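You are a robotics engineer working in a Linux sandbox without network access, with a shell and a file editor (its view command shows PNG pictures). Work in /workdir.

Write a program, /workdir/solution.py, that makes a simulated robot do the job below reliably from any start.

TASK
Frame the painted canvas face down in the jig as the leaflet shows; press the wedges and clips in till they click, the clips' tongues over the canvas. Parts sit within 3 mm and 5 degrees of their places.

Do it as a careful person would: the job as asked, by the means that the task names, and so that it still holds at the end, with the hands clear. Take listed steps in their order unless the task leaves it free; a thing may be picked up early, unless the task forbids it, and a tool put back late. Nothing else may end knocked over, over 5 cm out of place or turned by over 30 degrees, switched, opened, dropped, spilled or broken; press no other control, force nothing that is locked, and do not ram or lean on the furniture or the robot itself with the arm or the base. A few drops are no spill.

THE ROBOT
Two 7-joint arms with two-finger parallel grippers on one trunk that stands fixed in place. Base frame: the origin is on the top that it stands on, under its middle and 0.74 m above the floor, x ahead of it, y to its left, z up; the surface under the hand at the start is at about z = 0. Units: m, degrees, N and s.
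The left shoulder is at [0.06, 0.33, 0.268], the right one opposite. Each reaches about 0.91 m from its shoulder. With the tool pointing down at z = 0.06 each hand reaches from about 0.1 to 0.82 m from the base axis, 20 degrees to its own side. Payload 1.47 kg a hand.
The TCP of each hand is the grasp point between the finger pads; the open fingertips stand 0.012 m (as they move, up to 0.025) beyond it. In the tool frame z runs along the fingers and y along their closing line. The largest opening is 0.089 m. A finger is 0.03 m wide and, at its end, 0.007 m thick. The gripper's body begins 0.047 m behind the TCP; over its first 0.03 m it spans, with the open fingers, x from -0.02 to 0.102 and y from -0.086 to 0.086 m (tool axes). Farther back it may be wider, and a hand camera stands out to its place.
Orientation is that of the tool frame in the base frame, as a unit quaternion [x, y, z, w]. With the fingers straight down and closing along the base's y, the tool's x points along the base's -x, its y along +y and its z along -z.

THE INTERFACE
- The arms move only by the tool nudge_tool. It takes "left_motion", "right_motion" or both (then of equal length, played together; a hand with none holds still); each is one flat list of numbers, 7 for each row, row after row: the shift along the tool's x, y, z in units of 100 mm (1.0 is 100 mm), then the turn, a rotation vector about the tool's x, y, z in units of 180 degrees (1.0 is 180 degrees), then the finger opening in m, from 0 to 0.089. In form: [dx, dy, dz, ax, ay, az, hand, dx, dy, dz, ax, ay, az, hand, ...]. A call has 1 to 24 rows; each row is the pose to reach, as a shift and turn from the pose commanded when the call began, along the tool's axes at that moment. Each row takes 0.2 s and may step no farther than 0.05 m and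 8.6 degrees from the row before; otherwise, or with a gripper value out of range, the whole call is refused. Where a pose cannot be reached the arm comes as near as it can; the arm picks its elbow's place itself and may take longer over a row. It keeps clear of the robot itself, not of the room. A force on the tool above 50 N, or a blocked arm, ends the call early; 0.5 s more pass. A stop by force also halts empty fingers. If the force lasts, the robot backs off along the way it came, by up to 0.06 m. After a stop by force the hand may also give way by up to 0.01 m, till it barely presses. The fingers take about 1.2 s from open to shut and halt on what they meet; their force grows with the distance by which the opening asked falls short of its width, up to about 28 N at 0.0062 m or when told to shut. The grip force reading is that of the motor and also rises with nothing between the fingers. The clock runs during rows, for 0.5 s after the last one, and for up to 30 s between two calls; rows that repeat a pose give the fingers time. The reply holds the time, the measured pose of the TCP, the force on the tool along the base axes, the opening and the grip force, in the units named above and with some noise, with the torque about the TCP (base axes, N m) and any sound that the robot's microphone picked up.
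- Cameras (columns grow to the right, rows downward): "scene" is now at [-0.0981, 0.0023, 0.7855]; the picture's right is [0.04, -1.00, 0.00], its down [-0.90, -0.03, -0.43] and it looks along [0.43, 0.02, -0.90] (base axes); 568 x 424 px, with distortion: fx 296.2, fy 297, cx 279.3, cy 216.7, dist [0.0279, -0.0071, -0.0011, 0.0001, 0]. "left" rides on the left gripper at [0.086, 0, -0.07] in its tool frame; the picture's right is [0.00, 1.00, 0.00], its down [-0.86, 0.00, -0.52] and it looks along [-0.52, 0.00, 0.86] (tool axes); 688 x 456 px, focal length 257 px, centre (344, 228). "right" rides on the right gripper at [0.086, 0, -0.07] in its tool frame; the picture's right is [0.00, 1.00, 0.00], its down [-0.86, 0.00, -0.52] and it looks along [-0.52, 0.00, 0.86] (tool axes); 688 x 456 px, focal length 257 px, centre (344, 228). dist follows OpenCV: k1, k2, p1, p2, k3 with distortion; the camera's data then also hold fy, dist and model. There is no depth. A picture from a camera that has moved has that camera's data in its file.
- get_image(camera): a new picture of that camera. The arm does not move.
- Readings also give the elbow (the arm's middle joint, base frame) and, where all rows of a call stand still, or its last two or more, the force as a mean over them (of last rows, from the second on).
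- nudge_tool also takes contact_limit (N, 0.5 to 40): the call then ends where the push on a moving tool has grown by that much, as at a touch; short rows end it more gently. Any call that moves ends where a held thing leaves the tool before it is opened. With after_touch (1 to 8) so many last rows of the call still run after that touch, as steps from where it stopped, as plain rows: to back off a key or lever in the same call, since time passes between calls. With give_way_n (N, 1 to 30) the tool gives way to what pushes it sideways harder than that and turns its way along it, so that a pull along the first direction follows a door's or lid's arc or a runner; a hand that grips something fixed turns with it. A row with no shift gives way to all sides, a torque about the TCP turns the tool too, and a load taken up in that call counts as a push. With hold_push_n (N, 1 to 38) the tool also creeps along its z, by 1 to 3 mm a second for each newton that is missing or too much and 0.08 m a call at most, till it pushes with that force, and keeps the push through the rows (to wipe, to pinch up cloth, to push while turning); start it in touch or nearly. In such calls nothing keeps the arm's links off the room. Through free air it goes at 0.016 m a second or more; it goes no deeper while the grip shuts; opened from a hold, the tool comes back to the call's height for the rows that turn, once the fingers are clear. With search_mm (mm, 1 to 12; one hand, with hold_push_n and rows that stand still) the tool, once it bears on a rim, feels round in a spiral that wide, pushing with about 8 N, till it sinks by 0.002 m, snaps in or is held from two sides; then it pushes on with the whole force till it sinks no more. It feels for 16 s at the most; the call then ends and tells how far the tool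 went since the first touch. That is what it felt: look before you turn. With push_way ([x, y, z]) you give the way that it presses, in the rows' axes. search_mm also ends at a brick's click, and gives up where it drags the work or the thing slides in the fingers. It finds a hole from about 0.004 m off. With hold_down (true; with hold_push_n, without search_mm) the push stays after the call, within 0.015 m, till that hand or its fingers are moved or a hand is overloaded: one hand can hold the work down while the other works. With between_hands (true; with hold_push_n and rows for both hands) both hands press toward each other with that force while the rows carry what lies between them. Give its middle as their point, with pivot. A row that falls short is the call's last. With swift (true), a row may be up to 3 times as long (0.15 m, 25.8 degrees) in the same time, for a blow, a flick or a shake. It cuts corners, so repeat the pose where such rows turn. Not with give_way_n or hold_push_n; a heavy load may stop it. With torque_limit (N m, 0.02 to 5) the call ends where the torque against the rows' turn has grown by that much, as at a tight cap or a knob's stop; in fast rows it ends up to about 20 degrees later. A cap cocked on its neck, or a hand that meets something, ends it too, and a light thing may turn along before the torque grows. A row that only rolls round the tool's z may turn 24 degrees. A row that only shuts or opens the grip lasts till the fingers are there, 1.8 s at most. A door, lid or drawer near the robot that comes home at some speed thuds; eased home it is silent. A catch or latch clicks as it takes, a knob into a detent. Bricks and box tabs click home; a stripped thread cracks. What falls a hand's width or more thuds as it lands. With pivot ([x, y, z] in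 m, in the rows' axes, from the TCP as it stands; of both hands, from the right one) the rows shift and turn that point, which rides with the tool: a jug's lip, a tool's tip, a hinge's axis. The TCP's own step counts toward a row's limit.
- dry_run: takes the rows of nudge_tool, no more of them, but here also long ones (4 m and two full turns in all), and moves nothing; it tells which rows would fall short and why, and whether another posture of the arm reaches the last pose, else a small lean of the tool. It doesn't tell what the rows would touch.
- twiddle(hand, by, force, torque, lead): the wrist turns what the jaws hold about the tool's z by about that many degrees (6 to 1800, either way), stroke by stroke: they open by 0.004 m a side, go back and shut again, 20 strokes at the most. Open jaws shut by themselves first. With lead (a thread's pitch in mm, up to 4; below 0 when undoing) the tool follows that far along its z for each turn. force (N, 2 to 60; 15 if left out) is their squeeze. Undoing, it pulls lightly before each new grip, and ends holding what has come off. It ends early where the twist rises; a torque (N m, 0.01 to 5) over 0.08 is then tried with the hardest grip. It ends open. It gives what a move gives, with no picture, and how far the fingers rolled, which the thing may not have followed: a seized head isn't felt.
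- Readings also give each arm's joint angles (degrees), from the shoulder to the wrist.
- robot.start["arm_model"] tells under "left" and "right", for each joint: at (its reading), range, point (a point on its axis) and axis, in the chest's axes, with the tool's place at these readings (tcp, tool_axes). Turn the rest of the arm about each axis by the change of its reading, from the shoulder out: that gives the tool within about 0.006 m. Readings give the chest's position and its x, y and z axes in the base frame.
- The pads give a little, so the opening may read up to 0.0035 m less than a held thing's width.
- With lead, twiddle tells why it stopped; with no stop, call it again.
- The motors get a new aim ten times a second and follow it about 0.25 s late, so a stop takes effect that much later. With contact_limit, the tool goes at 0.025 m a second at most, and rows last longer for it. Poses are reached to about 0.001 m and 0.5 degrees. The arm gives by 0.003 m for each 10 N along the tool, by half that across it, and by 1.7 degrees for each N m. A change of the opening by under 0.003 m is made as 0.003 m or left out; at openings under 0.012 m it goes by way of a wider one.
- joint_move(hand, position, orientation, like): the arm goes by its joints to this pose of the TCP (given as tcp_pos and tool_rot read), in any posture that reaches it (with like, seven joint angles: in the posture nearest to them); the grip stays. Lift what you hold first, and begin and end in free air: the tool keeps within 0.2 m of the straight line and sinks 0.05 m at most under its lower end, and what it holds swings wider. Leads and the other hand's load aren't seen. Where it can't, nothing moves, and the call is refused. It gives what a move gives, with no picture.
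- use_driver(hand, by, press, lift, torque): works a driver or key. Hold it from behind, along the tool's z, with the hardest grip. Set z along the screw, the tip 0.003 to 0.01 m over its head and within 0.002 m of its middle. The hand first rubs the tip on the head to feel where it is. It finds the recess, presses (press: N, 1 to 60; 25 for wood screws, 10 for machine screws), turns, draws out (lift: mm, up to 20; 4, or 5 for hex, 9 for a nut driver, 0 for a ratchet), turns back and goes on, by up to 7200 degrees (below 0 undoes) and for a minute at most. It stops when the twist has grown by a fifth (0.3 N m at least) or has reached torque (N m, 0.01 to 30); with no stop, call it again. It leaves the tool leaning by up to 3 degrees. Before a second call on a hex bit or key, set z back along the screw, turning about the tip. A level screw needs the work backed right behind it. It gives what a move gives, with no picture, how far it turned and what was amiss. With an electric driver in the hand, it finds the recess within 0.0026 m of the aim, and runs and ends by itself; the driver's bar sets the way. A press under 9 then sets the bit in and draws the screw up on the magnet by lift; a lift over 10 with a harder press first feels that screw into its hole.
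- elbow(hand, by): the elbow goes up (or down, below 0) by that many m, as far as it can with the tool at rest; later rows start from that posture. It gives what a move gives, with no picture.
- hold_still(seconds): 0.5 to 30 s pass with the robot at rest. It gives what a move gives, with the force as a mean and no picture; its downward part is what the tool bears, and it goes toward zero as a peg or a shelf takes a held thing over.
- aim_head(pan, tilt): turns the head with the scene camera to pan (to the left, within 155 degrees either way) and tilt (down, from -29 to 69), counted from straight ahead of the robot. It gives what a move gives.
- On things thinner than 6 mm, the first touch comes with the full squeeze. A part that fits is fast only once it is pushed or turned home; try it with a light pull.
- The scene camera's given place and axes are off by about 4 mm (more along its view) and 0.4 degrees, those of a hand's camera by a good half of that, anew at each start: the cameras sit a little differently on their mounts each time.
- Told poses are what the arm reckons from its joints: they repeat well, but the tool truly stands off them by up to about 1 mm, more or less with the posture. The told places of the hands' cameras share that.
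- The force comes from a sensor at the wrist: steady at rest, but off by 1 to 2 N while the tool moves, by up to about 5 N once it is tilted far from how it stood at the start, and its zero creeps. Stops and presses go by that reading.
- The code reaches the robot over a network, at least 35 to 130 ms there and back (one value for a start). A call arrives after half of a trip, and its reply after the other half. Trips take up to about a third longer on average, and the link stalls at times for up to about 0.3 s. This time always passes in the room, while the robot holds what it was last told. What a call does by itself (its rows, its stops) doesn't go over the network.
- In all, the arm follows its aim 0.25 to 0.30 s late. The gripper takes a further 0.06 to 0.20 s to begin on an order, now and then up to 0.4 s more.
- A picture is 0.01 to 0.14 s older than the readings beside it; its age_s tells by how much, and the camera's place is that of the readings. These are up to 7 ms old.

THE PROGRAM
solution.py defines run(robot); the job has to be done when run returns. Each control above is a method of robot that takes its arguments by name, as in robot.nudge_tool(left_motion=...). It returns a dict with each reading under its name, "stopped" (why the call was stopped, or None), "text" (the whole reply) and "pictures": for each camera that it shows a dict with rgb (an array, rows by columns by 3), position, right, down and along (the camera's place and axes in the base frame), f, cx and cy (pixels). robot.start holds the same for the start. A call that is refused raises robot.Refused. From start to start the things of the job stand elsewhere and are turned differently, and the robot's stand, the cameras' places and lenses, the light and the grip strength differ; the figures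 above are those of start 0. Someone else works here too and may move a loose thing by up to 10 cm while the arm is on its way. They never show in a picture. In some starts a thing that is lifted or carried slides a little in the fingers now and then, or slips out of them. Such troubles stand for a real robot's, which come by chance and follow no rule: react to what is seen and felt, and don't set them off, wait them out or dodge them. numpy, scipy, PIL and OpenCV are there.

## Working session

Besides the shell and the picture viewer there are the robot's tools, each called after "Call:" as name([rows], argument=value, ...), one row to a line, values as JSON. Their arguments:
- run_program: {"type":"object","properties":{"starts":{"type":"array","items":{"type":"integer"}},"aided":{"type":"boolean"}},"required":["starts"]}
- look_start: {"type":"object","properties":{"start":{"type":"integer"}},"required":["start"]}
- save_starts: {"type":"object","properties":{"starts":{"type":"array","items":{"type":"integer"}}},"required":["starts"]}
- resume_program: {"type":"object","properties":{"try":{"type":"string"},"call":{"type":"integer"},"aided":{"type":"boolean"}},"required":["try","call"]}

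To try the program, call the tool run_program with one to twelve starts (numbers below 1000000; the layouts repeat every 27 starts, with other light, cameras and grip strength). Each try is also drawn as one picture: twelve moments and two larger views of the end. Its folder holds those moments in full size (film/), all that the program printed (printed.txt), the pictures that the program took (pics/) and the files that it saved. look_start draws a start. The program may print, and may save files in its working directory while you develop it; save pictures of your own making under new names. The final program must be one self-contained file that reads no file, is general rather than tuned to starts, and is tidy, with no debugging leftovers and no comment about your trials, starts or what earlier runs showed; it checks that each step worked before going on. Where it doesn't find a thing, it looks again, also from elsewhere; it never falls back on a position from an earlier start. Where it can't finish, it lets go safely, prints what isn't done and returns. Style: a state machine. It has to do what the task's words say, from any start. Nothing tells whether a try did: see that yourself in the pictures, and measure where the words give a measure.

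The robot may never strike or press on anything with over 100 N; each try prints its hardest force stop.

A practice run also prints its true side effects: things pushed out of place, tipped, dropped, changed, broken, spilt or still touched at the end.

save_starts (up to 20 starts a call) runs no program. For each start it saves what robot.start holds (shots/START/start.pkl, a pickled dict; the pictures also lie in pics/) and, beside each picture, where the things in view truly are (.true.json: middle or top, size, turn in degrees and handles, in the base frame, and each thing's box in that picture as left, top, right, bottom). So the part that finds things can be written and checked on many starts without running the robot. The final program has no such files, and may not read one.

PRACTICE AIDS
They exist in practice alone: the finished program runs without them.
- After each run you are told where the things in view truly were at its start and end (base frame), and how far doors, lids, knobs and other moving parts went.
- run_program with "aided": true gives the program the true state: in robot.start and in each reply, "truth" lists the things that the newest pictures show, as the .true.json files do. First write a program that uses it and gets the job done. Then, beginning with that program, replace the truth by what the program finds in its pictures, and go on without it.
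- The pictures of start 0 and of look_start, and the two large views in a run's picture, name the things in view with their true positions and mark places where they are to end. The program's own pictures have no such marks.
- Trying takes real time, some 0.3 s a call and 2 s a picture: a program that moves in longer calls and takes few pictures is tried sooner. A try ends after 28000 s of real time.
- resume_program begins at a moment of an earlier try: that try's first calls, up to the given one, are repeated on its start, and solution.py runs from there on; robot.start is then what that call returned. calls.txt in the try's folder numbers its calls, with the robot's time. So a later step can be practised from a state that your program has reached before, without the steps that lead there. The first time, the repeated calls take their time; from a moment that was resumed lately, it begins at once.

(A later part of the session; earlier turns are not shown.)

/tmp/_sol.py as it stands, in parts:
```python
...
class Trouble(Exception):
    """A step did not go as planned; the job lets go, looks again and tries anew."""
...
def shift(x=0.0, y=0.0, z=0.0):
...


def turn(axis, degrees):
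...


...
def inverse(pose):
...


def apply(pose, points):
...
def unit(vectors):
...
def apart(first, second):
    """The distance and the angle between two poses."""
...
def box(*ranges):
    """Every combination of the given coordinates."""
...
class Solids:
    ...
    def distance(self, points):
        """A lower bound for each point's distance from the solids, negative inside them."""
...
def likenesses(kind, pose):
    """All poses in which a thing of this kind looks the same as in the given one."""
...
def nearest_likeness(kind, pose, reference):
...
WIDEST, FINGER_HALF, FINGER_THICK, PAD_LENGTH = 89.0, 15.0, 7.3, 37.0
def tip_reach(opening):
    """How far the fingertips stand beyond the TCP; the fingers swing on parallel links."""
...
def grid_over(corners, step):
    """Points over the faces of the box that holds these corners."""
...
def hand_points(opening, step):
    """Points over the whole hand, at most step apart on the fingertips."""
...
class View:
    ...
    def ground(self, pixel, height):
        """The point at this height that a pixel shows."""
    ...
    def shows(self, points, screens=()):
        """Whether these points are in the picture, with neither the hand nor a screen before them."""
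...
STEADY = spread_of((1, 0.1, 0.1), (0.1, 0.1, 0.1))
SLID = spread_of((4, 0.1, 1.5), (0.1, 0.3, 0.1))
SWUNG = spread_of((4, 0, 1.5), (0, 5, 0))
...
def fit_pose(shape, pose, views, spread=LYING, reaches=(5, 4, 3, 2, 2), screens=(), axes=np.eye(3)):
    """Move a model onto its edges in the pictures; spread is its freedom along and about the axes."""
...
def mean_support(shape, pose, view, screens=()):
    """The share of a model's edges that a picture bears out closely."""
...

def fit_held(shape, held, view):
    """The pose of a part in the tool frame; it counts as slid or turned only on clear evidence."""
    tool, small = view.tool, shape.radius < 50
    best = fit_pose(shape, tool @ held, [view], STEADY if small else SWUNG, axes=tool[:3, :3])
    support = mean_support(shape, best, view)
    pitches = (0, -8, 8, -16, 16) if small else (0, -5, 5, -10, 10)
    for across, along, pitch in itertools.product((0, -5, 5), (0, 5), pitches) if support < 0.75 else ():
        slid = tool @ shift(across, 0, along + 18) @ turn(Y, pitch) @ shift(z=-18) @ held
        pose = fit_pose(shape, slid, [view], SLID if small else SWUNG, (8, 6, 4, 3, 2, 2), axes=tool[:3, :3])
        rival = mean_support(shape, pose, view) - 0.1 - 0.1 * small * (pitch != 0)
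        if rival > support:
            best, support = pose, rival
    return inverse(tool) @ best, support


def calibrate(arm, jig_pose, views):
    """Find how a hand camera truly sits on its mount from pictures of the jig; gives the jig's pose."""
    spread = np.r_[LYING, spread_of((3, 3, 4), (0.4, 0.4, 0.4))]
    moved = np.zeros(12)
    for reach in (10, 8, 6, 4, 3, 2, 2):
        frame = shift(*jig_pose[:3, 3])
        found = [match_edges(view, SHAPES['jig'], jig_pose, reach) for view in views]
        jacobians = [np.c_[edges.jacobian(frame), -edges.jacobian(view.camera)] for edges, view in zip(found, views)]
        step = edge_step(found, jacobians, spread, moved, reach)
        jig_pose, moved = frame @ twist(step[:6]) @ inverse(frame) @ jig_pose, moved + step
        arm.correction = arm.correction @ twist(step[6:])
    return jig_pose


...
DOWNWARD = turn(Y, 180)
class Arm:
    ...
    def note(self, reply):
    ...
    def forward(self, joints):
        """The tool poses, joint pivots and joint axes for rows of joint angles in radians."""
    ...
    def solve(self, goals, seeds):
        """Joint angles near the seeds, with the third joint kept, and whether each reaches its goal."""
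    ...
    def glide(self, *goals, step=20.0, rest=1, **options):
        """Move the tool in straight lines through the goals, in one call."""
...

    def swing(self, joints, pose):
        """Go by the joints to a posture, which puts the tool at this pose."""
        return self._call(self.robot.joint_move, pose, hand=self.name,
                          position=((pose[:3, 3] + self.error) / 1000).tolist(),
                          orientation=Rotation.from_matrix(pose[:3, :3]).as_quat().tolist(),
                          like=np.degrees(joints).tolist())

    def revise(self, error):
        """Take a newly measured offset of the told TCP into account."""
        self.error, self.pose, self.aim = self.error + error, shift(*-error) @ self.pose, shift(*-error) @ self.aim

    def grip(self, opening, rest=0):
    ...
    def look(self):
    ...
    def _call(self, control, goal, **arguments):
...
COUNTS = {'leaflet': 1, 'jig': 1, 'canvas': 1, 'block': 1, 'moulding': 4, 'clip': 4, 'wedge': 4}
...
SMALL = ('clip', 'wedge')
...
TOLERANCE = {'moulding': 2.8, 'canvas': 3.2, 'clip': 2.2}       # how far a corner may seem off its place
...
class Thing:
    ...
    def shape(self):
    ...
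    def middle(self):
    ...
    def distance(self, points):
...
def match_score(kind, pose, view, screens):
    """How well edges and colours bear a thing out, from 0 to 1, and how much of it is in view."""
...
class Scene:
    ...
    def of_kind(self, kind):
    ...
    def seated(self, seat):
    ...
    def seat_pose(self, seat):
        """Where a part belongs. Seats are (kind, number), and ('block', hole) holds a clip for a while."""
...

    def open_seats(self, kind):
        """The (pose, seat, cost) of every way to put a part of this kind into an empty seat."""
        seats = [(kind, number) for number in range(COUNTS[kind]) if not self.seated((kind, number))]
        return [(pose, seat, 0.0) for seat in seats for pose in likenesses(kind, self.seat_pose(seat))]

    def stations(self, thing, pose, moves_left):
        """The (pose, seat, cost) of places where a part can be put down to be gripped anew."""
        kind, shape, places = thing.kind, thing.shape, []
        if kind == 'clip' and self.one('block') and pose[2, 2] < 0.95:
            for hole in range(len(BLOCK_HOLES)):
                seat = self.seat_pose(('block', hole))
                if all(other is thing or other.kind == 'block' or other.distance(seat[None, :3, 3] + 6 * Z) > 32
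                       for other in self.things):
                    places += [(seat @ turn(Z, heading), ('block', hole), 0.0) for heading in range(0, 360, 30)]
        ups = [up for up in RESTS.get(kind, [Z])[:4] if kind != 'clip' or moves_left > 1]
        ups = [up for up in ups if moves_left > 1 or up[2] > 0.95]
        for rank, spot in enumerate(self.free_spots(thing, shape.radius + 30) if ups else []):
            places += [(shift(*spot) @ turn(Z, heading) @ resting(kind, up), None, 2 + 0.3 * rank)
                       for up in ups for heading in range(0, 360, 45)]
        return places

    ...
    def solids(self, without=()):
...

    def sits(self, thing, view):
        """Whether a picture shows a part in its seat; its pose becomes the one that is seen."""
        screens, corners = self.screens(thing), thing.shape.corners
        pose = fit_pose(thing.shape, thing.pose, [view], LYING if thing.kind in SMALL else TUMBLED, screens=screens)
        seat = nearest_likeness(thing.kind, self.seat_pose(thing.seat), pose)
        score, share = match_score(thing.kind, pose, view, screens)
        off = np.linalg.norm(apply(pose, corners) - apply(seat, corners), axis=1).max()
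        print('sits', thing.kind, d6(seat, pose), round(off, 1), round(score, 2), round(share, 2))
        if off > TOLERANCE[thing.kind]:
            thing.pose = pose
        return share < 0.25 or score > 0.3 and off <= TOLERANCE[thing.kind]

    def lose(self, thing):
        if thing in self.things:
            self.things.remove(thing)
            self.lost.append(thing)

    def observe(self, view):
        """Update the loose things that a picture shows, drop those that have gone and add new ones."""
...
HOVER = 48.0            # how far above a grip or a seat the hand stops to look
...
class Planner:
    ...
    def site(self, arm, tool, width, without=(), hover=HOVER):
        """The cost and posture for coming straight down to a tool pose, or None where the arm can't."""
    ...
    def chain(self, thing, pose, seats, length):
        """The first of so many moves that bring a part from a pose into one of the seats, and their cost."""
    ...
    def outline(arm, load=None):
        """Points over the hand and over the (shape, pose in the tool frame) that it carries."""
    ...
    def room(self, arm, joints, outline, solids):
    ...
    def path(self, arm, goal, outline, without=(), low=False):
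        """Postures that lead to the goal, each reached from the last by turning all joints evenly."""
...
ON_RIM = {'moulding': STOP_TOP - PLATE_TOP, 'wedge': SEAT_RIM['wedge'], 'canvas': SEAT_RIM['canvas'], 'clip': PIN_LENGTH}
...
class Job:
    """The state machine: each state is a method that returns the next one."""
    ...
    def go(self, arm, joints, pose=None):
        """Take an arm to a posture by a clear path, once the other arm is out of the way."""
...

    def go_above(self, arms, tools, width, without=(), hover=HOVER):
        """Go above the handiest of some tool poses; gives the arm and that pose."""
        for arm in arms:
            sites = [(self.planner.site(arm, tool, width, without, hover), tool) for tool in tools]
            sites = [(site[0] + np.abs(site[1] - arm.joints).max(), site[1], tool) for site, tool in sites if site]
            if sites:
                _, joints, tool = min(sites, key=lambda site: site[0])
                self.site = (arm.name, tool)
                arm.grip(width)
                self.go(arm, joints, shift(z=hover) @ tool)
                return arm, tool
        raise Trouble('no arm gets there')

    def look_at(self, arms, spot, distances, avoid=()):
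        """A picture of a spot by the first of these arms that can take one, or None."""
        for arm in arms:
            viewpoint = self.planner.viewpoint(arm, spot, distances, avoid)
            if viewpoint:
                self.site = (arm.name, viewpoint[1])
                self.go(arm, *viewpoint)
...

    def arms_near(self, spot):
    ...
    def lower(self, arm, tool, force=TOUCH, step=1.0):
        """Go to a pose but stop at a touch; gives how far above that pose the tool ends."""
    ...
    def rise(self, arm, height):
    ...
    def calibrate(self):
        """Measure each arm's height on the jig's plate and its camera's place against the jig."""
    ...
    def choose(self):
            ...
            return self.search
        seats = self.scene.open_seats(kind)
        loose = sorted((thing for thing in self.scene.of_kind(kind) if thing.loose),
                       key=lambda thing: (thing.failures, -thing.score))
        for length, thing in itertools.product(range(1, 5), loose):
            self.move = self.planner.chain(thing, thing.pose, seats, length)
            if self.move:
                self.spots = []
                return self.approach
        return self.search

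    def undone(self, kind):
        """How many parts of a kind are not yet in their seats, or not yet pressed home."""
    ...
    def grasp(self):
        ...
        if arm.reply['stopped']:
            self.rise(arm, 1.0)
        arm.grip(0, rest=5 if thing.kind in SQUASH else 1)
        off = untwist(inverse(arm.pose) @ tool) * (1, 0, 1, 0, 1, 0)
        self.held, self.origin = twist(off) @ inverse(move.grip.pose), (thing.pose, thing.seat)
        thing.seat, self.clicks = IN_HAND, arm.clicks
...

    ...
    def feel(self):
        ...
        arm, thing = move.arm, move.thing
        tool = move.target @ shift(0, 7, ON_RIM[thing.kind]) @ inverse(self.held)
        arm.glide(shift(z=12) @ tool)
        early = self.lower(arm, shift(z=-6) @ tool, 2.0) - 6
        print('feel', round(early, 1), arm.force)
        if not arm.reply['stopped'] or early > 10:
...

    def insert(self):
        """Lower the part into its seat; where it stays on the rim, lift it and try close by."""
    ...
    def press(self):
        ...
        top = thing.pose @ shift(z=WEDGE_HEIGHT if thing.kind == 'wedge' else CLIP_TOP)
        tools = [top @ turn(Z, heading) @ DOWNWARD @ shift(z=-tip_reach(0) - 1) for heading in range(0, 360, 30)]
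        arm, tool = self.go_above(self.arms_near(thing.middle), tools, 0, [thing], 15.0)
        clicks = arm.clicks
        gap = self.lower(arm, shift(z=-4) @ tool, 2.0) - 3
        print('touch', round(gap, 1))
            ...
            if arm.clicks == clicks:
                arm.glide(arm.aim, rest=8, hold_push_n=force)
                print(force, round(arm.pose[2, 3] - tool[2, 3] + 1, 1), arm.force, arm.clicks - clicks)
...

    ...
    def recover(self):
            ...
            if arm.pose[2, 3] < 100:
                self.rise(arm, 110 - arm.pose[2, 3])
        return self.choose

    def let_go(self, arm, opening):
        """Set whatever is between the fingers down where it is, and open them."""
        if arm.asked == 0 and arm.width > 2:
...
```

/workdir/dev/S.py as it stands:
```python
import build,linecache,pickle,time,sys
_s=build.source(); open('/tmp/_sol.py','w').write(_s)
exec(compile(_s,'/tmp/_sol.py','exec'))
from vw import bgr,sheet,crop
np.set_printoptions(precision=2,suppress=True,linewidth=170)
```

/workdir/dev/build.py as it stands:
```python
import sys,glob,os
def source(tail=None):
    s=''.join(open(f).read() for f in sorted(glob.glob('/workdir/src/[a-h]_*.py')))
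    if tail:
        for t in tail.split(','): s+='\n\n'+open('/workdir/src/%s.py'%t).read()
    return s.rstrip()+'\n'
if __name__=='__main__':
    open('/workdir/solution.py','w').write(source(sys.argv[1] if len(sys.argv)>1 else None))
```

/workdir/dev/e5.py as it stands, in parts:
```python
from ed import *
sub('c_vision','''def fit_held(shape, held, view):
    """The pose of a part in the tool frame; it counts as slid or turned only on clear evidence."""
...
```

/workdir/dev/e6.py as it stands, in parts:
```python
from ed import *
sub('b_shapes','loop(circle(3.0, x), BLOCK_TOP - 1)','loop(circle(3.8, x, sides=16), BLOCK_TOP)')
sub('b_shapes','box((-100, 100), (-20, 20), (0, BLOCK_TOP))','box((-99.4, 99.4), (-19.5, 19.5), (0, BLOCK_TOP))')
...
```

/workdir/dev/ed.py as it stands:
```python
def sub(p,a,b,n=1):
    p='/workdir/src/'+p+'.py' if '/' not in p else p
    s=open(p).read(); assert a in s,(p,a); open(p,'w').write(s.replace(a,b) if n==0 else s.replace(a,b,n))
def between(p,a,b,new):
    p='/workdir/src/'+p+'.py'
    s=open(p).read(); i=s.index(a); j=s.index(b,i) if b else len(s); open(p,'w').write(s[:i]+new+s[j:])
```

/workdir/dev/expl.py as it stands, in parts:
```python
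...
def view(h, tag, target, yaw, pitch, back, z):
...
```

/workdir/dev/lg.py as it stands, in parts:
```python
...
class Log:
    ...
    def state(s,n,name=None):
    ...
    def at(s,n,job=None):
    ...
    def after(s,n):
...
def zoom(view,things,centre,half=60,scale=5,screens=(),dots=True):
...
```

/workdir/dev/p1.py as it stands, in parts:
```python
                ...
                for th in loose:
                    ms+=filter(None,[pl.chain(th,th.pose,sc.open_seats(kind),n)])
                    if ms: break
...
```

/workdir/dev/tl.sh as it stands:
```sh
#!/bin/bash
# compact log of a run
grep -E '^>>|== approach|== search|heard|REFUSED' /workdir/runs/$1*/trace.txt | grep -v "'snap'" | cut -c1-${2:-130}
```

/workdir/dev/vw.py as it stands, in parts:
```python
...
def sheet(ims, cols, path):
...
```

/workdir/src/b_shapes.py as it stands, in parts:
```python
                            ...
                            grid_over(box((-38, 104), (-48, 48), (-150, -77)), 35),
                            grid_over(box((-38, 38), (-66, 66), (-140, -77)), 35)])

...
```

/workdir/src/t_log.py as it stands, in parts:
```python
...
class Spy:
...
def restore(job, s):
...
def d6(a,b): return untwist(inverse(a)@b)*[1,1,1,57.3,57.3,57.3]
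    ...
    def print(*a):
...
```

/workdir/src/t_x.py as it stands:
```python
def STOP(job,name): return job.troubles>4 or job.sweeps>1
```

```bash
cd /workdir/dev; python3 - <<'E'
from ed import *
sub('b_shapes',"""                            grid_over(box((-38, 38), (-66, 66), (-140, -77)), 35)])""","""                            grid_over(box((-38, 38), (-64, 64), (-140, -77)), 35),
                            grid_over(box((-57, -38), (-19, 19), (-140, -81)), 20)])""")
E
cat > t19.py <<'E'
from lg import *
np.set_printoptions(precision=2,suppress=True,linewidth=170)
L=Log('020_start1')
j=L.state(385,'carry');m=j.move;a=m.arm
a.joints=a.solve(shift(z=30)@a.pose,[a.joints])[0][0]
o=j.planner.outline(a,(m.thing.shape,j.held))
r=j.planner.path(a,m.place,o,[m.thing],True)
print(np.degrees(a.joints));print(np.degrees(r))
js=a.joints+np.linspace(0,1,9)[:,None]*(r[0]-a.joints)
print(a.forward(js)[0][:,:3,3]);print(j.planner.room(a,js,o,j.scene.solids([m.thing])))
E
python3 t19.py; grep -B8 -A3 REFUSED ../runs/020_start2/trace.txt | cut -c1-150; grep -B14 -A3 "met something" ../runs/020_start3/trace.txt | cut -c1-150
```

```text
[ 39.35  45.39 -42.2  112.06  12.8  111.79 157.87]
[[-17.13  -4.55   0.   148.34  -2.89  49.06  -7.63]]
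[[296.68 329.24  98.36]
 [293.19 345.04  83.3 ]
 [292.89 356.72  70.43]
 [296.63 366.05  60.61]
 [304.49 374.81  54.58]
 [315.85 384.59  52.92]
 [329.53 396.54  56.01]
 [343.96 411.3   63.89]
 [357.42 428.9   76.28]]
[47.41 38.39 20.58 15.56 15.72 15.31 21.21 33.44 44.44]
396 t610 joint r  p[361.9   8.  134.9] F[-0.6 -0.5  0.2] w39.5  
397 look right
== choose @397 cpu35
== search @397 cpu35
398 t613 joint r  p[134.6  -6.7 145.1] F[-0.8 -0.5  0.2] w39.5  
399 look right
== choose @399 cpu35
== search @399 cpu35
400 joint_move REFUSED it found no way there; nothing moved
>> Trouble: the right arm refused a move: it found no way there; nothing moved
== recover @400 cpu36
60 t104 nudge r  p[396.6 200.6  93.4] F[ 0.4 -0.3  0. ] w39.6  
== check @60 cpu10
61 look right
>> sits moulding [-0.09 -0.16  0.31 -0.68 -0.19  0.08] 0.7 0.75 1.0
== choose @61 cpu10
== approach @61 cpu11 moulding [297. 405.   9.]->('moulding', 0) left w30 cost1.3
62 t106 nudge l  p[300.3 620.1 330. ] F[-0.2  0.3  0.4] w38.7  
63 t108 joint r  p[ 430.7 -299.   211.3] F[ 0.2 -0.2 -0.2] w39.6  
64 t110 joint r  p[ 300.7 -619.2  329.8] F[ 0.7  0.1 -0.6] w39.6  
65 t114 joint l  p[296.4 408.6  81.3] F[-0.2  0.5  0.1] w38.7  
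66 look left
== grasp @66 cpu11
67 t115 nudge l  p[296.4 408.2  66. ] F[0.1 0.5 0.5] w38.7  
68 t118 nudge l cont=3.0 p[295.8 407.8  41.2] F[-0.4  0.4  1.6] w38.7 TOUCH 
>> Trouble: the fingers met something above the moulding
== recover @68 cpu11
69 t120 nudge l  p[295.8 408.  109.5] F[0.  0.8 0.5] w38.7  
== choose @69 cpu11
```

```bash
cd /workdir/dev; python3 t8.py 020_start3 66 61; ./tl.sh 020_start3 150 | head -50
```

```text
== approach @45 cpu9 moulding [222. -74.   9.]->('moulding', 1) right w30 cost0.2
>> held moulding [-0.12 -0.   -0.64 -0.   -0.02  0.  ] 0.73 err [0.26 0.01 0.14]
>> gap moulding ('moulding', 1) 0 -0.4 0.0 [ 0.3 -0.3  0.8]
>> sits moulding [-0.09 -0.16  0.31 -0.68 -0.19  0.08] 0.7 0.75 1.0
== approach @61 cpu11 moulding [297. 405.   9.]->('moulding', 0) left w30 cost1.3
>> Trouble: the fingers met something above the moulding
== approach @69 cpu11 moulding [235.  16.   9.]->('moulding', 0) left w30 cost0.0
>> held moulding [ 0.02 -0.   -0.12 -0.   -0.13  0.  ] 0.8 err [ 0.    0.   -0.06]
>> gap moulding ('moulding', 0) 0 0.2 0.0 [0.8 0.3 2.1]
>> sits moulding [ 0.27 -0.11  0.66 -0.19 -0.44 -0.07] 1.5 0.7 1.0
== approach @85 cpu13 moulding [273. 478.   9.]->('moulding', 2) left w30 cost1.8
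>> held moulding [ 0.28  0.   -0.86  0.   -0.19  0.  ] 0.71 err [-0.05 -0.05 -0.09]
>> gap moulding ('moulding', 2) 0 -1.1 0.0 [-0.1  0.2  0.4]
>> sits moulding [-1.   -0.31  1.61 -1.55  0.57  0.34] 3.0 0.74 0.99
>> Trouble: the moulding does not sit in its place
== approach @102 cpu17 moulding [306. 289.  22.]->('moulding', 2) right w30 cost0.0
>> held moulding [ 0.49 -0.   -1.09 -0.   -1.02  0.  ] 0.68 err [-0.13  0.02  0.21]
>> gap moulding ('moulding', 2) 0 4.8 0.0 [ 0.  -0.9 -0.7]
>> held moulding [-0.01 -0.   -0.01 -0.    0.15  0.  ] 0.7 err [-0.29  0.84  0.2 ]
>> gap moulding ('moulding', 2) 1 0.6 0.0 [ 0.1 -0.6  1.8]
>> sits moulding [ 0.33 -0.33  0.7  -1.62 -0.5  -0.07] 1.7 0.75 1.0
== search @126 cpu20
== approach @129 cpu23 moulding [213. 416.   9.]->[ 547. -293.] left w30 cost7.1
>> held moulding [-0.28 -0.    0.02 -0.   -0.11  0.  ] 0.82 err [ 0.45 -0.52  0.02]
>> put True [ 0.19 -0.3   0.   -0.   -0.    0.13] 0.91
== approach @145 cpu31 moulding [ 560. -280.    9.]->('moulding', 3) right w30 cost0.7
>> held moulding [ 0.22 -0.   -0.26 -0.    0.35  0.  ] 0.67 err [-0.06 -0.05 -0.35]
>> gap moulding ('moulding', 3) 0 -0.0 0.0 [ 0.5  0.3 -0.1]
>> sits moulding [ 0.04 -0.1   0.26 -0.98 -0.32 -0.03] 0.9 0.75 1.0
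== approach @163 cpu33 wedge [457. 297.   7.]->('wedge', 0) left w12 cost1.0
>> held wedge [ 2.95 -0.01 -3.    0.    0.06 -0.  ] 0.76 err [ 0.45 -0.52  0.02]
>> feel -3.8 [-0.3  0.7  0.5]
>> gap wedge ('wedge', 0) 0 1.9 2.2 [-0.6  0.4  1. ]
>> touch 0.3
>> 24.0 -1.0 [-8.2  5.9 25.2] 1
== approach @186 cpu35 wedge [445. 403.   7.]->('wedge', 1) left w12 cost1.0
>> held wedge [-3.15  0.02 -3.77 -0.   -0.02  0.  ] 0.74 err [ 0.25 -0.95  0.63]
>> feel -3.3 [-0.2  0.6  0.6]
>> gap wedge ('wedge', 1) 0 1.4 2.2 [-0.1  0.4  0.2]
>> touch 1.0
>> 24.0 -0.6 [-8.6  2.3 23.4] 1
== approach @207 cpu36 wedge [186. 569.   7.]->('wedge', 3) left w12 cost1.7
>> held wedge [-3.83 -0.01 -4.01 -0.    0.01 -0.  ] 0.66 err [ 0.73 -0.22  0.16]
>> feel -3.6 [0.  0.4 0.4]
>> gap wedge ('wedge', 3) 0 1.5 2.2 [-0.2  0.6  0.4]
>> touch 1.5
>> 24.0 -0.1 [-6.   6.8 22.9] 1
== approach @228 cpu37 wedge [173. 647.   8.]->('wedge', 2) left w22 cost6.3
>> held wedge [ 0.02  0.62  0.27  0.   -0.    0.  ] 0.68 err [ 0.57 -0.57 -0.45]
>> feel 0.2 [ 0.1  0.3 -0.1]
```

View /workdir/pics/m1.png

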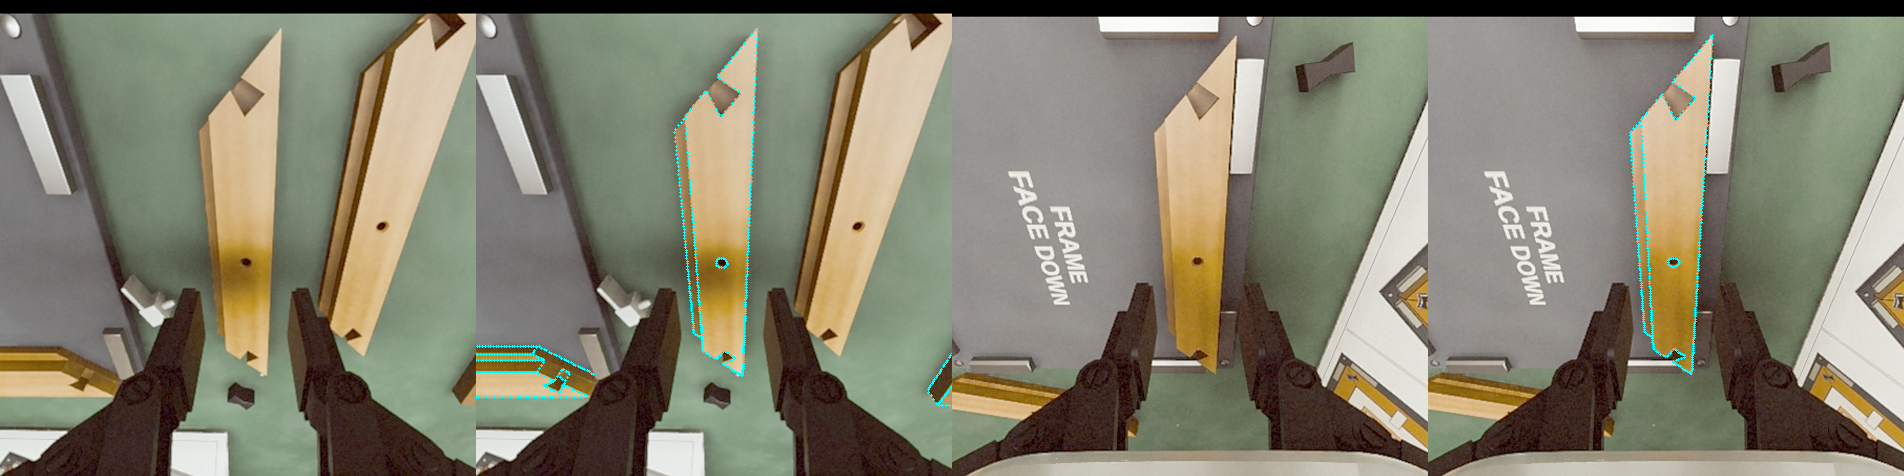

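```bash
cd /workdir/dev; cat > t20.py <<'E'
from lg import *
np.set_printoptions(precision=2,suppress=True,linewidth=170)
L=Log('020_start3')
j,v=L.at(66);k=L.after(66)
for t in k.scene.things: print(t.kind,t.middle.round(),round(t.score,2),t.pose[2,:3].round(1))
k=L.after(240)
print([(t.kind,t.middle.round()) for t in k.scene.things if t.kind=='clip'])
c=v.ground(np.array([145,290.]),8);print(c)
ims=[]
for n in L.looks:
    jj,vv=L.at(n)
    if vv.shows(c[None])[0] and n<140 and np.linalg.norm(vv.eye-c)<450:
        im=zoom(vv,[t for t in L.after(n).scene.things if t.kind=='clip'],c,40,4);cv2.putText(im,str(n),(5,20),0,.7,(0,0,255),2);ims.append(im)
sheet(ims,6,'/workdir/pics/m1.png')
E
python3 t20.py
```

```text
jig [305. 200.  10.] 0.77 [-0.  0.  1.]
leaflet [590. 177. 132.] 0.73 [-0.  0.  1.]
canvas [ 290. -243.   12.] 0.64 [-0.  0.  1.]
pad [ 290. -241.    2.] 0.0 [0. 0. 1.]
moulding [393. 200.  21.] 0.73 [0. 0. 1.]
moulding [235.  16.   9.] 0.86 [-0. -0.  1.]
moulding [296. 404.   9.] 0.72 [ 0. -0.  1.]
moulding [273. 478.   9.] 0.84 [-0. -0.  1.]
clip [564. 517.   8.] 0.79 [ 0. -1.  0.]
block [350. 620.   7.] 0.77 [0. 0. 1.]
clip [ 76. 463.   8.] 0.54 [ 0. -1. -0.]
clip [330. 345.   8.] 0.73 [-0. -1. -0.]
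wedge [457. 297.   7.] 0.73 [ 0. -0.  1.]
clip [149. 235.   8.] 0.75 [-0. -1. -0.]
wedge [444. 403.   7.] 0.48 [-0. -0.  1.]
wedge [186. 572.   7.] 0.68 [ 0. -0.  1.]
wedge [175. 647.  11.] 0.45 [ 1. -0. -0.]
[('clip', array([330., 345.,   8.])), ('clip', array([563., 517.,   8.])), ('clip', array([ 76., 464.,   8.])), ('clip', array([148., 236.,   8.]))]
[350.2  262.53   8.  ]
```

View /workdir/pics/m1.png

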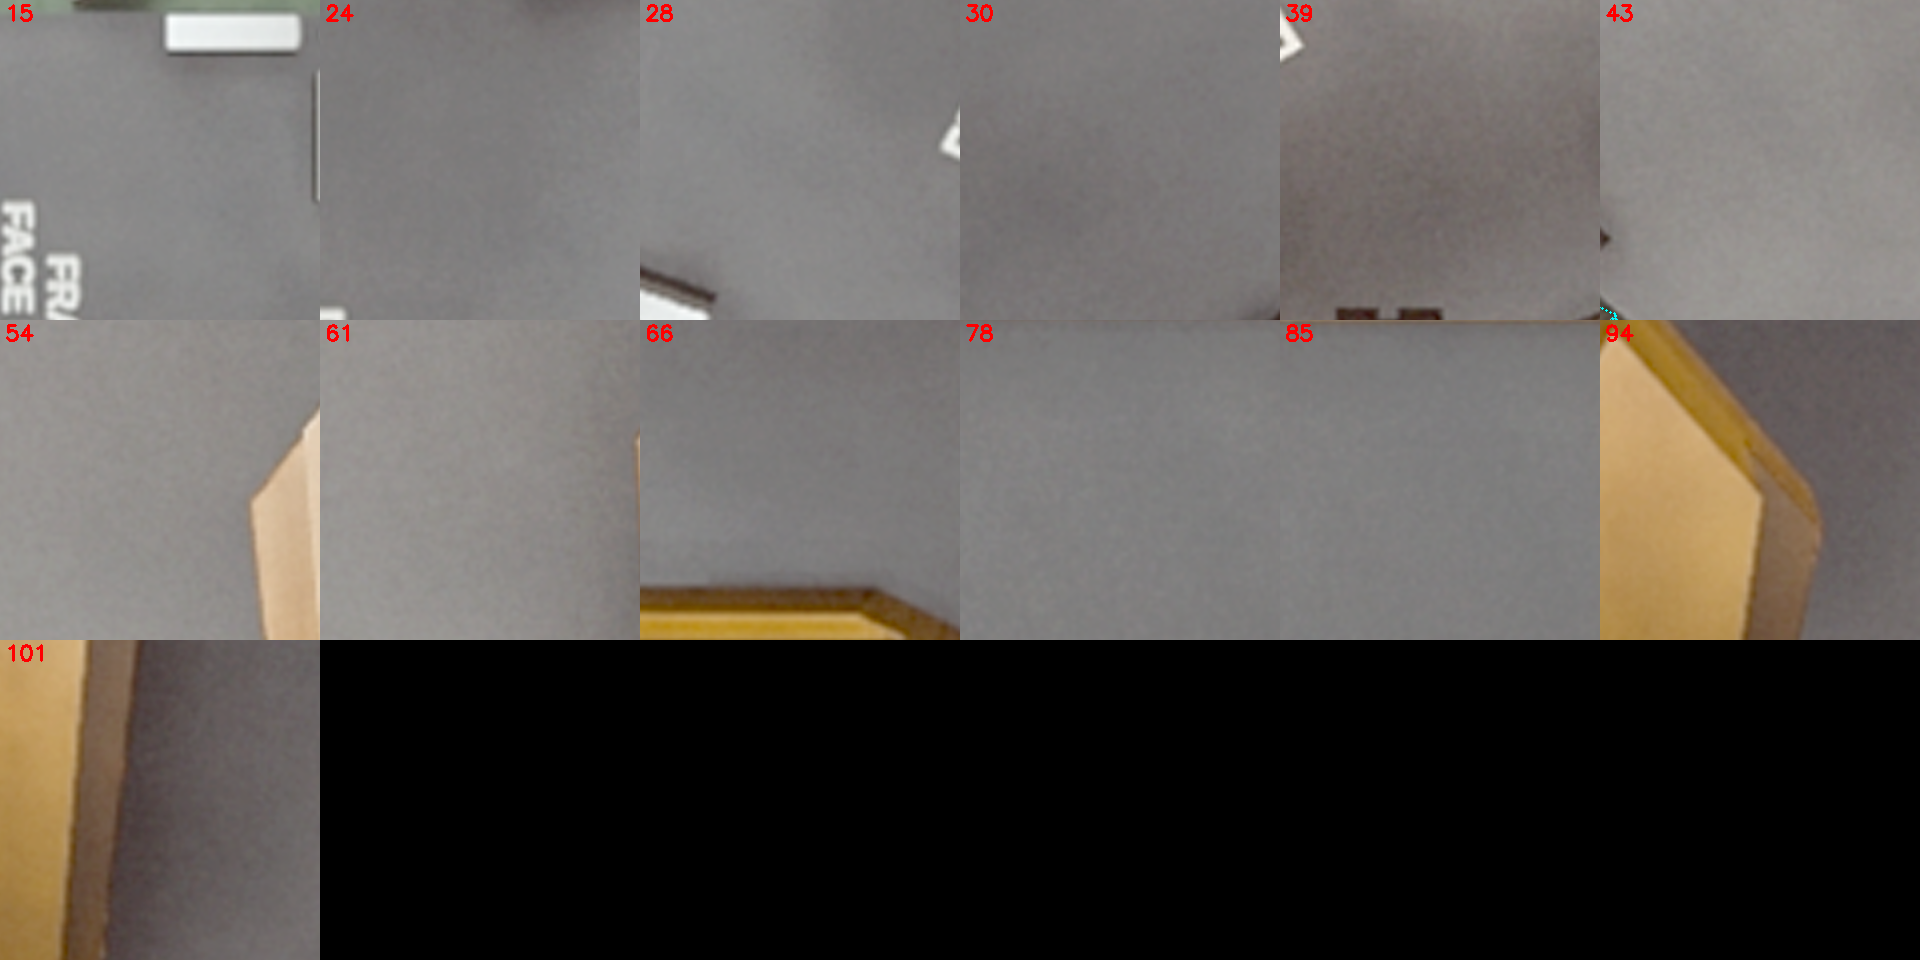

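```bash
cd /workdir/dev; cat > ../src/t_y.py <<'E'
def run(robot):
    np.set_printoptions(precision=1,suppress=True)
    old = pickle.load(open('/workdir/runs/020_start1/log.pkl', 'rb'))
    now, robot.start = robot.start, old['start']
    job=Job(robot)
    n,name,s=[x for x in old['states'] if x[1]=='carry' and x[0]==385][0]
    restore(job,s)
    for a in job.arms: a.note(now); a.aim=a.pose
    arm=job.move.arm; goal=job.move.place; q0=arm.joints
    for share in (1,.75,.5,.25,.5,.75,1):
        q=q0+share*(goal-q0)
        try:
            r=arm.swing(q,arm.forward(q[None])[0][0]); print(share,'ok',np.degrees(arm.joints-q),r['text'][:0])
            if share==1: break
        except Trouble as e: print(share,e)
E
python3 build.py t_log,t_y; cat > t19.py <<'E'
from lg import *
np.set_printoptions(precision=1,suppress=True,linewidth=170)
L=Log('020_start2')
j=L.state(399,'search');k=L.state(400,'recover');a=j.arms[0]
print(k.site, np.degrees(a.joints),a.pose)
g=j.planner.site(a,k.site[1],a.asked,(),0.0)[1]
o=j.planner.outline(a)
r=j.planner.path(a,g,o)
print(np.degrees(r))
js=a.joints+np.linspace(0,1,9)[:,None]*(r[0]-a.joints)
print(a.forward(js)[0][:,:3,3]);print(j.planner.room(a,js,o,j.scene.solids([])))
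E
python3 t19.py
```

```text
('right', array([[  1. ,   0. ,  -0.3, 201.5],
       [  0. ,  -1. ,  -0. , 239.1],
       [ -0.3,   0. ,  -1. , 200.3],
       [  0. ,   0. ,   0. ,   1. ]])) [ 75.6 -20.2   1.5 151.7   0.6  48.4 -43.6] [[ -0.5   0.9   0.  134.3]
 [  0.9   0.5  -0.   -6. ]
 [ -0.    0.   -1.  145.6]
 [  0.    0.    0.    1. ]]
[[70.7 27.8  0.  84.2 14.6 73.6 65.9]]
[[134.4  -6.2 145.5]
 [142.   27.9 161.8]
 [150.   61.7 175.3]
 [158.4  94.8 186. ]
 [167.1 127.  194. ]
 [175.9 157.8 199.3]
 [184.7 187.  202.1]
 [193.3 214.2 202.3]
 [201.5 239.1 200.3]]
[21.4 23.1 36.3 51.7 46.4 40.2 34.9 26.9 23.3]
```

Call:
resume_program(try="020_start1", call=386, aided=false)

```text
start 1: the program ran to its end; ended at 715 s after 7 calls; force stops 0; side effects: fr clip is still touched; picture: runs/023_start1/film.png
truly, at the start (base frame, m): frame molding middle [0.212, 0.088, 0.009], turned 0.0 degrees; frame molding middle [0.409, 0.188, 0.009], turned 179.0 degrees; frame molding middle [0.276, -0.286, 0.009], turned 3.0 degrees; frame molding middle [0.346, -0.353, 0.009], turned 0.0 degrees; painted canvas middle [0.24, -0.494, 0.013], turned -83.0 degrees; corner wedge middle [0.192, 0.263, 0.008], turned 98.0 degrees; canvas clip middle [0.336, 0.426, 0.008], turned 147.0 degrees; corner wedge middle [0.378, 0.133, 0.008], turned -77.0 degrees; canvas clip middle [0.347, 0.252, 0.008], turned 7.0 degrees; corner wedge middle [0.385, 0.06, 0.008], turned -54.0 degrees; canvas clip middle [0.562, 0.207, 0.008], turned 125.0 degrees; corner wedge middle [0.514, 0.249, 0.008], turned 14.0 degrees; canvas clip middle [0.268, 0.259, 0.008], turned 9.0 degrees; clip block middle [0.35, 0.32, 0.007], turned -90.0 degrees; framing leaflet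 middle [0.618, -0.095, 0.133], turned -90.0 degrees
truly, at the end (base frame, m): frame molding middle [0.305, -0.189, 0.021], turned 0.0 degrees; frame molding middle [0.306, -0.012, 0.021], turned -180.0 degrees; frame molding middle [0.217, -0.101, 0.021], turned -90.0 degrees; frame molding middle [0.394, -0.101, 0.021], turned 90.0 degrees; painted canvas middle [0.305, -0.101, 0.028], turned 0.0 degrees; corner wedge middle [0.217, -0.012, 0.027], turned 0.0 degrees; canvas clip middle [0.337, 0.426, 0.056], turned 94.0 degrees; corner wedge middle [0.217, -0.19, 0.027], turned -90.0 degrees; canvas clip middle [0.306, -0.019, 0.031], turned -180.0 degrees; corner wedge middle [0.394, -0.012, 0.027], turned -90.0 degrees; canvas clip middle [0.562, 0.207, 0.008], turned 125.0 degrees; corner wedge middle [0.394, -0.189, 0.027], turned 0.0 degrees; canvas clip middle [0.224, -0.101, 0.031], turned -90.0 degrees; clip block middle [0.349, 0.32, 0.007], turned -90.0 degrees; felt pad middle [0.24, -0.494, 0.002], turned -83.0 degrees
1 the left arm refused a move: it found no way there; nothing moved
0.75 ok [ 1.3  0.1 -1.2 -0.1  0.2  0.4 -0. ] 
0.5 ok [-0.1 -0.3  0.   0.1 -0.2  0.3  0.4] 
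0.25 ok [-0.4 -0.5  0.3  0.1 -0.2  0.1  0.2] 
0.5 ok [-0.1 -0.5  0.   0.2 -0.2  0.1  0.3] 
0.75 ok [-0.2 -0.2  0.4 -0.  -0.2  0.3  0.4] 
1 ok [ 0.4 -0.3 -0.5  0.1  0.2  0.2 -0.1]
```

```bash
cd /workdir/dev; python3 - <<'E'
from ed import *
between('d_arm','    def swing(','    def revise(','''    def swing(self, joints, pose, splits=2):
        """Go by the joints to a posture, which puts the tool at this pose; if refused, in two halves."""
        try:
            return self._call(self.robot.joint_move, pose, hand=self.name,
                              position=((pose[:3, 3] + self.error) / 1000).tolist(),
                              orientation=Rotation.from_matrix(pose[:3, :3]).as_quat().tolist(),
                              like=np.degrees(joints).tolist())
        except Trouble:
            if not splits:
                raise
        halfway = (self.joints + joints) / 2
        reply = self.swing(halfway, self.forward(halfway[None])[0][0], splits - 1)
        return reply if reply['stopped'] else self.swing(joints, pose, splits - 1)

''')
between('c_vision','def fit_held(','def calibrate(','''def fit_held(shape, held, view):
    """The pose of a part in the tool frame; it counts as slid or turned only on clear evidence."""
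    tool, small = view.tool, shape.radius < 50
    best = fit_pose(shape, tool @ held, [view], STEADY if small else SWUNG, axes=tool[:3, :3])
    support = mean_support(shape, best, view)
    pitches = (0, -8, 8, -16, 16) if small else (0, -5, 5, -10, 10)
    for across, along, pitch in itertools.product((0, -5, 5), (0, 5), pitches) if support < 0.75 else ():
        slid = tool @ shift(across, 0, along + 18) @ turn(Y, pitch) @ shift(z=-18) @ held
        pose = fit_pose(shape, slid, [view], SLID if small else SWUNG, (8, 6, 4, 3, 2, 2), axes=tool[:3, :3])
        rival = mean_support(shape, pose, view) - 0.1 - 0.1 * small * (pitch != 0)
        if rival > support:
            best, support = pose, rival
    if small:       # a picture hardly tells how far away a small part is
        ray, expected = (apply(pose, shape.middle) - view.eye for pose in (best, tool @ held))
        best = shift(*unit(ray) * np.linalg.norm(expected) - ray) @ best
    return inverse(tool) @ best, support


def has_shifted(shape, pose, view):
    """Whether a large part between the open fingers lies elsewhere along them than it should."""
    along = unit(np.cross(view.tool[:3, 1], Z))
    poses = [fit_pose(shape, shift(*way * along) @ pose, [view], reaches=(8, 6, 4, 3, 2))
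             for way in range(-96, 97, 12)]
    best = max(poses, key=lambda each: mean_support(shape, each, view) - 0.05 * (apart(each, pose)[0] > 5))
    return apart(best, pose)[0] > 5


''')
between('e_scene','    def open_seats(','    def stations(','''    def open_seats(self, thing):
        """The (pose, seat, cost) of every way to put a part into a seat that nothing else is in."""
        kind, loose = thing.kind, [other for other in self.things if other.loose and other is not thing]
        seats = [(kind, number) for number in range(COUNTS[kind]) if not self.seated((kind, number))]
        return [(pose, seat, 0.0) for seat in seats for pose in likenesses(kind, self.seat_pose(seat))
                if all(other.distance(apply(shift(z=lift) @ pose, thing.shape.skin)) > -2.5
                       for other in loose for lift in (0, 8, 16))]

''')
between('e_scene','    def sits(','    def lose(','''    def sits(self, thing, view):
        """Whether a picture shows a part in its seat; if not, its pose becomes the one that is seen."""
        screens, corners = self.screens(thing), thing.shape.corners
        pose = fit_pose(thing.shape, thing.pose, [view], screens=screens)
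        seat = nearest_likeness(thing.kind, self.seat_pose(thing.seat), pose)
        score, share = match_score(thing.kind, pose, view, screens)
        off = np.linalg.norm((apply(pose, corners) - apply(seat, corners))[:, :2], axis=1).max()
        print('sits', thing.kind, d6(seat, pose), round(off, 1), round(score, 2), round(share, 2))
        if off > TOLERANCE[thing.kind]:
            thing.pose = pose
        return share < 0.25 or score > 0.3 and off <= TOLERANCE[thing.kind]

''')
sub('g_job','''        seats = self.scene.open_seats(kind)
        loose = sorted((thing for thing in self.scene.of_kind(kind) if thing.loose),
                       key=lambda thing: (thing.failures, -thing.score))
        for length, thing in itertools.product(range(1, 5), loose):
            self.move = self.planner.chain(thing, thing.pose, seats, length)
            if self.move:
                self.spots = []
                return self.approach
        return self.search
''','''        loose = sorted((thing for thing in self.scene.of_kind(kind) if thing.loose),
                       key=lambda thing: (thing.seat is None, thing.failures, -thing.score))
        for length in range(1, 5):
            moves = (self.planner.chain(thing, thing.pose, self.scene.open_seats(thing), length) for thing in loose)
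            moves = list(itertools.islice(filter(None, moves), 4 if length == 1 else 2))
            if moves:
                self.move, self.spots = min(moves, key=lambda move: move.cost + 3 * move.thing.failures), []
                return self.approach
        return self.search
''')
sub('g_job','''            self.rise(arm, 1.0)
''','''            self.rise(arm, 1.0)
        if thing.kind not in SMALL and has_shifted(thing.shape, thing.pose, arm.look()):
            raise Trouble(f'the {thing.kind} has been moved')
''')
sub('g_job','''        tool = move.target @ shift(0, 7, ON_RIM[thing.kind]) @ inverse(self.held)
        arm.glide(shift(z=12) @ tool)
        early = self.lower(arm, shift(z=-6) @ tool, 2.0) - 6
''','''        tool = shift(*7 * arm.pose[:2, 1], ON_RIM[thing.kind]) @ move.target @ inverse(self.held)
        arm.glide(shift(z=12) @ tool)
        early = self.lower(arm, shift(z=-6) @ tool, 2.0) - 6
''')
between('g_job','''        tools = [top @ turn(Z, heading) @ DOWNWARD @ shift(z=-tip_reach(0) - 1)''','''        clicks = arm.clicks
''','''        tools = [top @ shift(z=1) @ turn(Z, heading) @ turn(Y, lean) @ DOWNWARD
                 @ shift(np.sign(lean) * (FINGER_HALF - 0.5), 0, -tip_reach(0))
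                 for lean in LEANS for heading in range(0, 360, 30)]
        arm, tool = self.go_above(self.arms_near(thing.middle), tools, 0, [thing], 15.0)
''')
sub('g_job','rest=8, hold_push_n=force)','rest=8, hold_push_n=force, push_way=(-arm.aim[2, :3]).tolist())')
between('g_job','    def go_above(','    def look_at(','''    def go_above(self, arms, tools, width, without=(), hover=HOVER):
        """Go above the handiest and most upright of some tool poses; gives the arm and that pose."""
        sites = [(self.planner.site(arm, tool, width, without, hover), arm, tool) for arm in arms for tool in tools]
        sites = [(site[0] + np.abs(site[1] - arm.joints).max() + 15 * np.linalg.norm(tool[:2, 2]), site[1], arm, tool)
                 for site, arm, tool in sites if site]
        if not sites:
            raise Trouble('no arm gets there')
        _, joints, arm, tool = min(sites, key=lambda site: site[0])
        self.site = (arm.name, tool)
        arm.grip(width)
        self.go(arm, joints, shift(z=hover) @ tool)
        return arm, tool

''')
sub('g_job','self.go_above(self.arms_near(thing.middle), tools','self.go_above(self.arms, tools')
sub('g_job','''                self.rise(arm, 110 - arm.pose[2, 3])
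        return self.choose
''','''                self.rise(arm, 110 - arm.pose[2, 3])
        if move:
            self.scene.observe(move.arm.look())
        return self.choose
''')
sub('p1.py'.join(['/workdir/dev/','']),'sc.open_seats(kind)','sc.open_seats(th)')
E
python3 - <<'E'
import sys; sys.path.insert(0,'/workdir/dev')
from S import *
np.set_printoptions(precision=2,suppress=True)
for lean in (0,25,-25):
    t=turn(Y, lean) @ DOWNWARD @ shift(np.sign(lean) * (FINGER_HALF - 0.5), 0, -tip_reach(0))
    p=apply(t,hand_points(0,3)); print(lean,p[p[:,2].argmin()])
E
```

```text
0 [-15.   -7.3  -0. ]
25 [ 0.45 -7.3  -0.21]
-25 [-0.45 -7.3  -0.21]
```

```bash
cd /workdir/dev; echo 'def STOP(job,name): return job.troubles>6 or job.sweeps>1' > ../src/t_x.py; python3 build.py t_log,t_x; python3 -c "import ast;ast.parse(open('/workdir/solution.py').read())"
```

```text
(no output)
```

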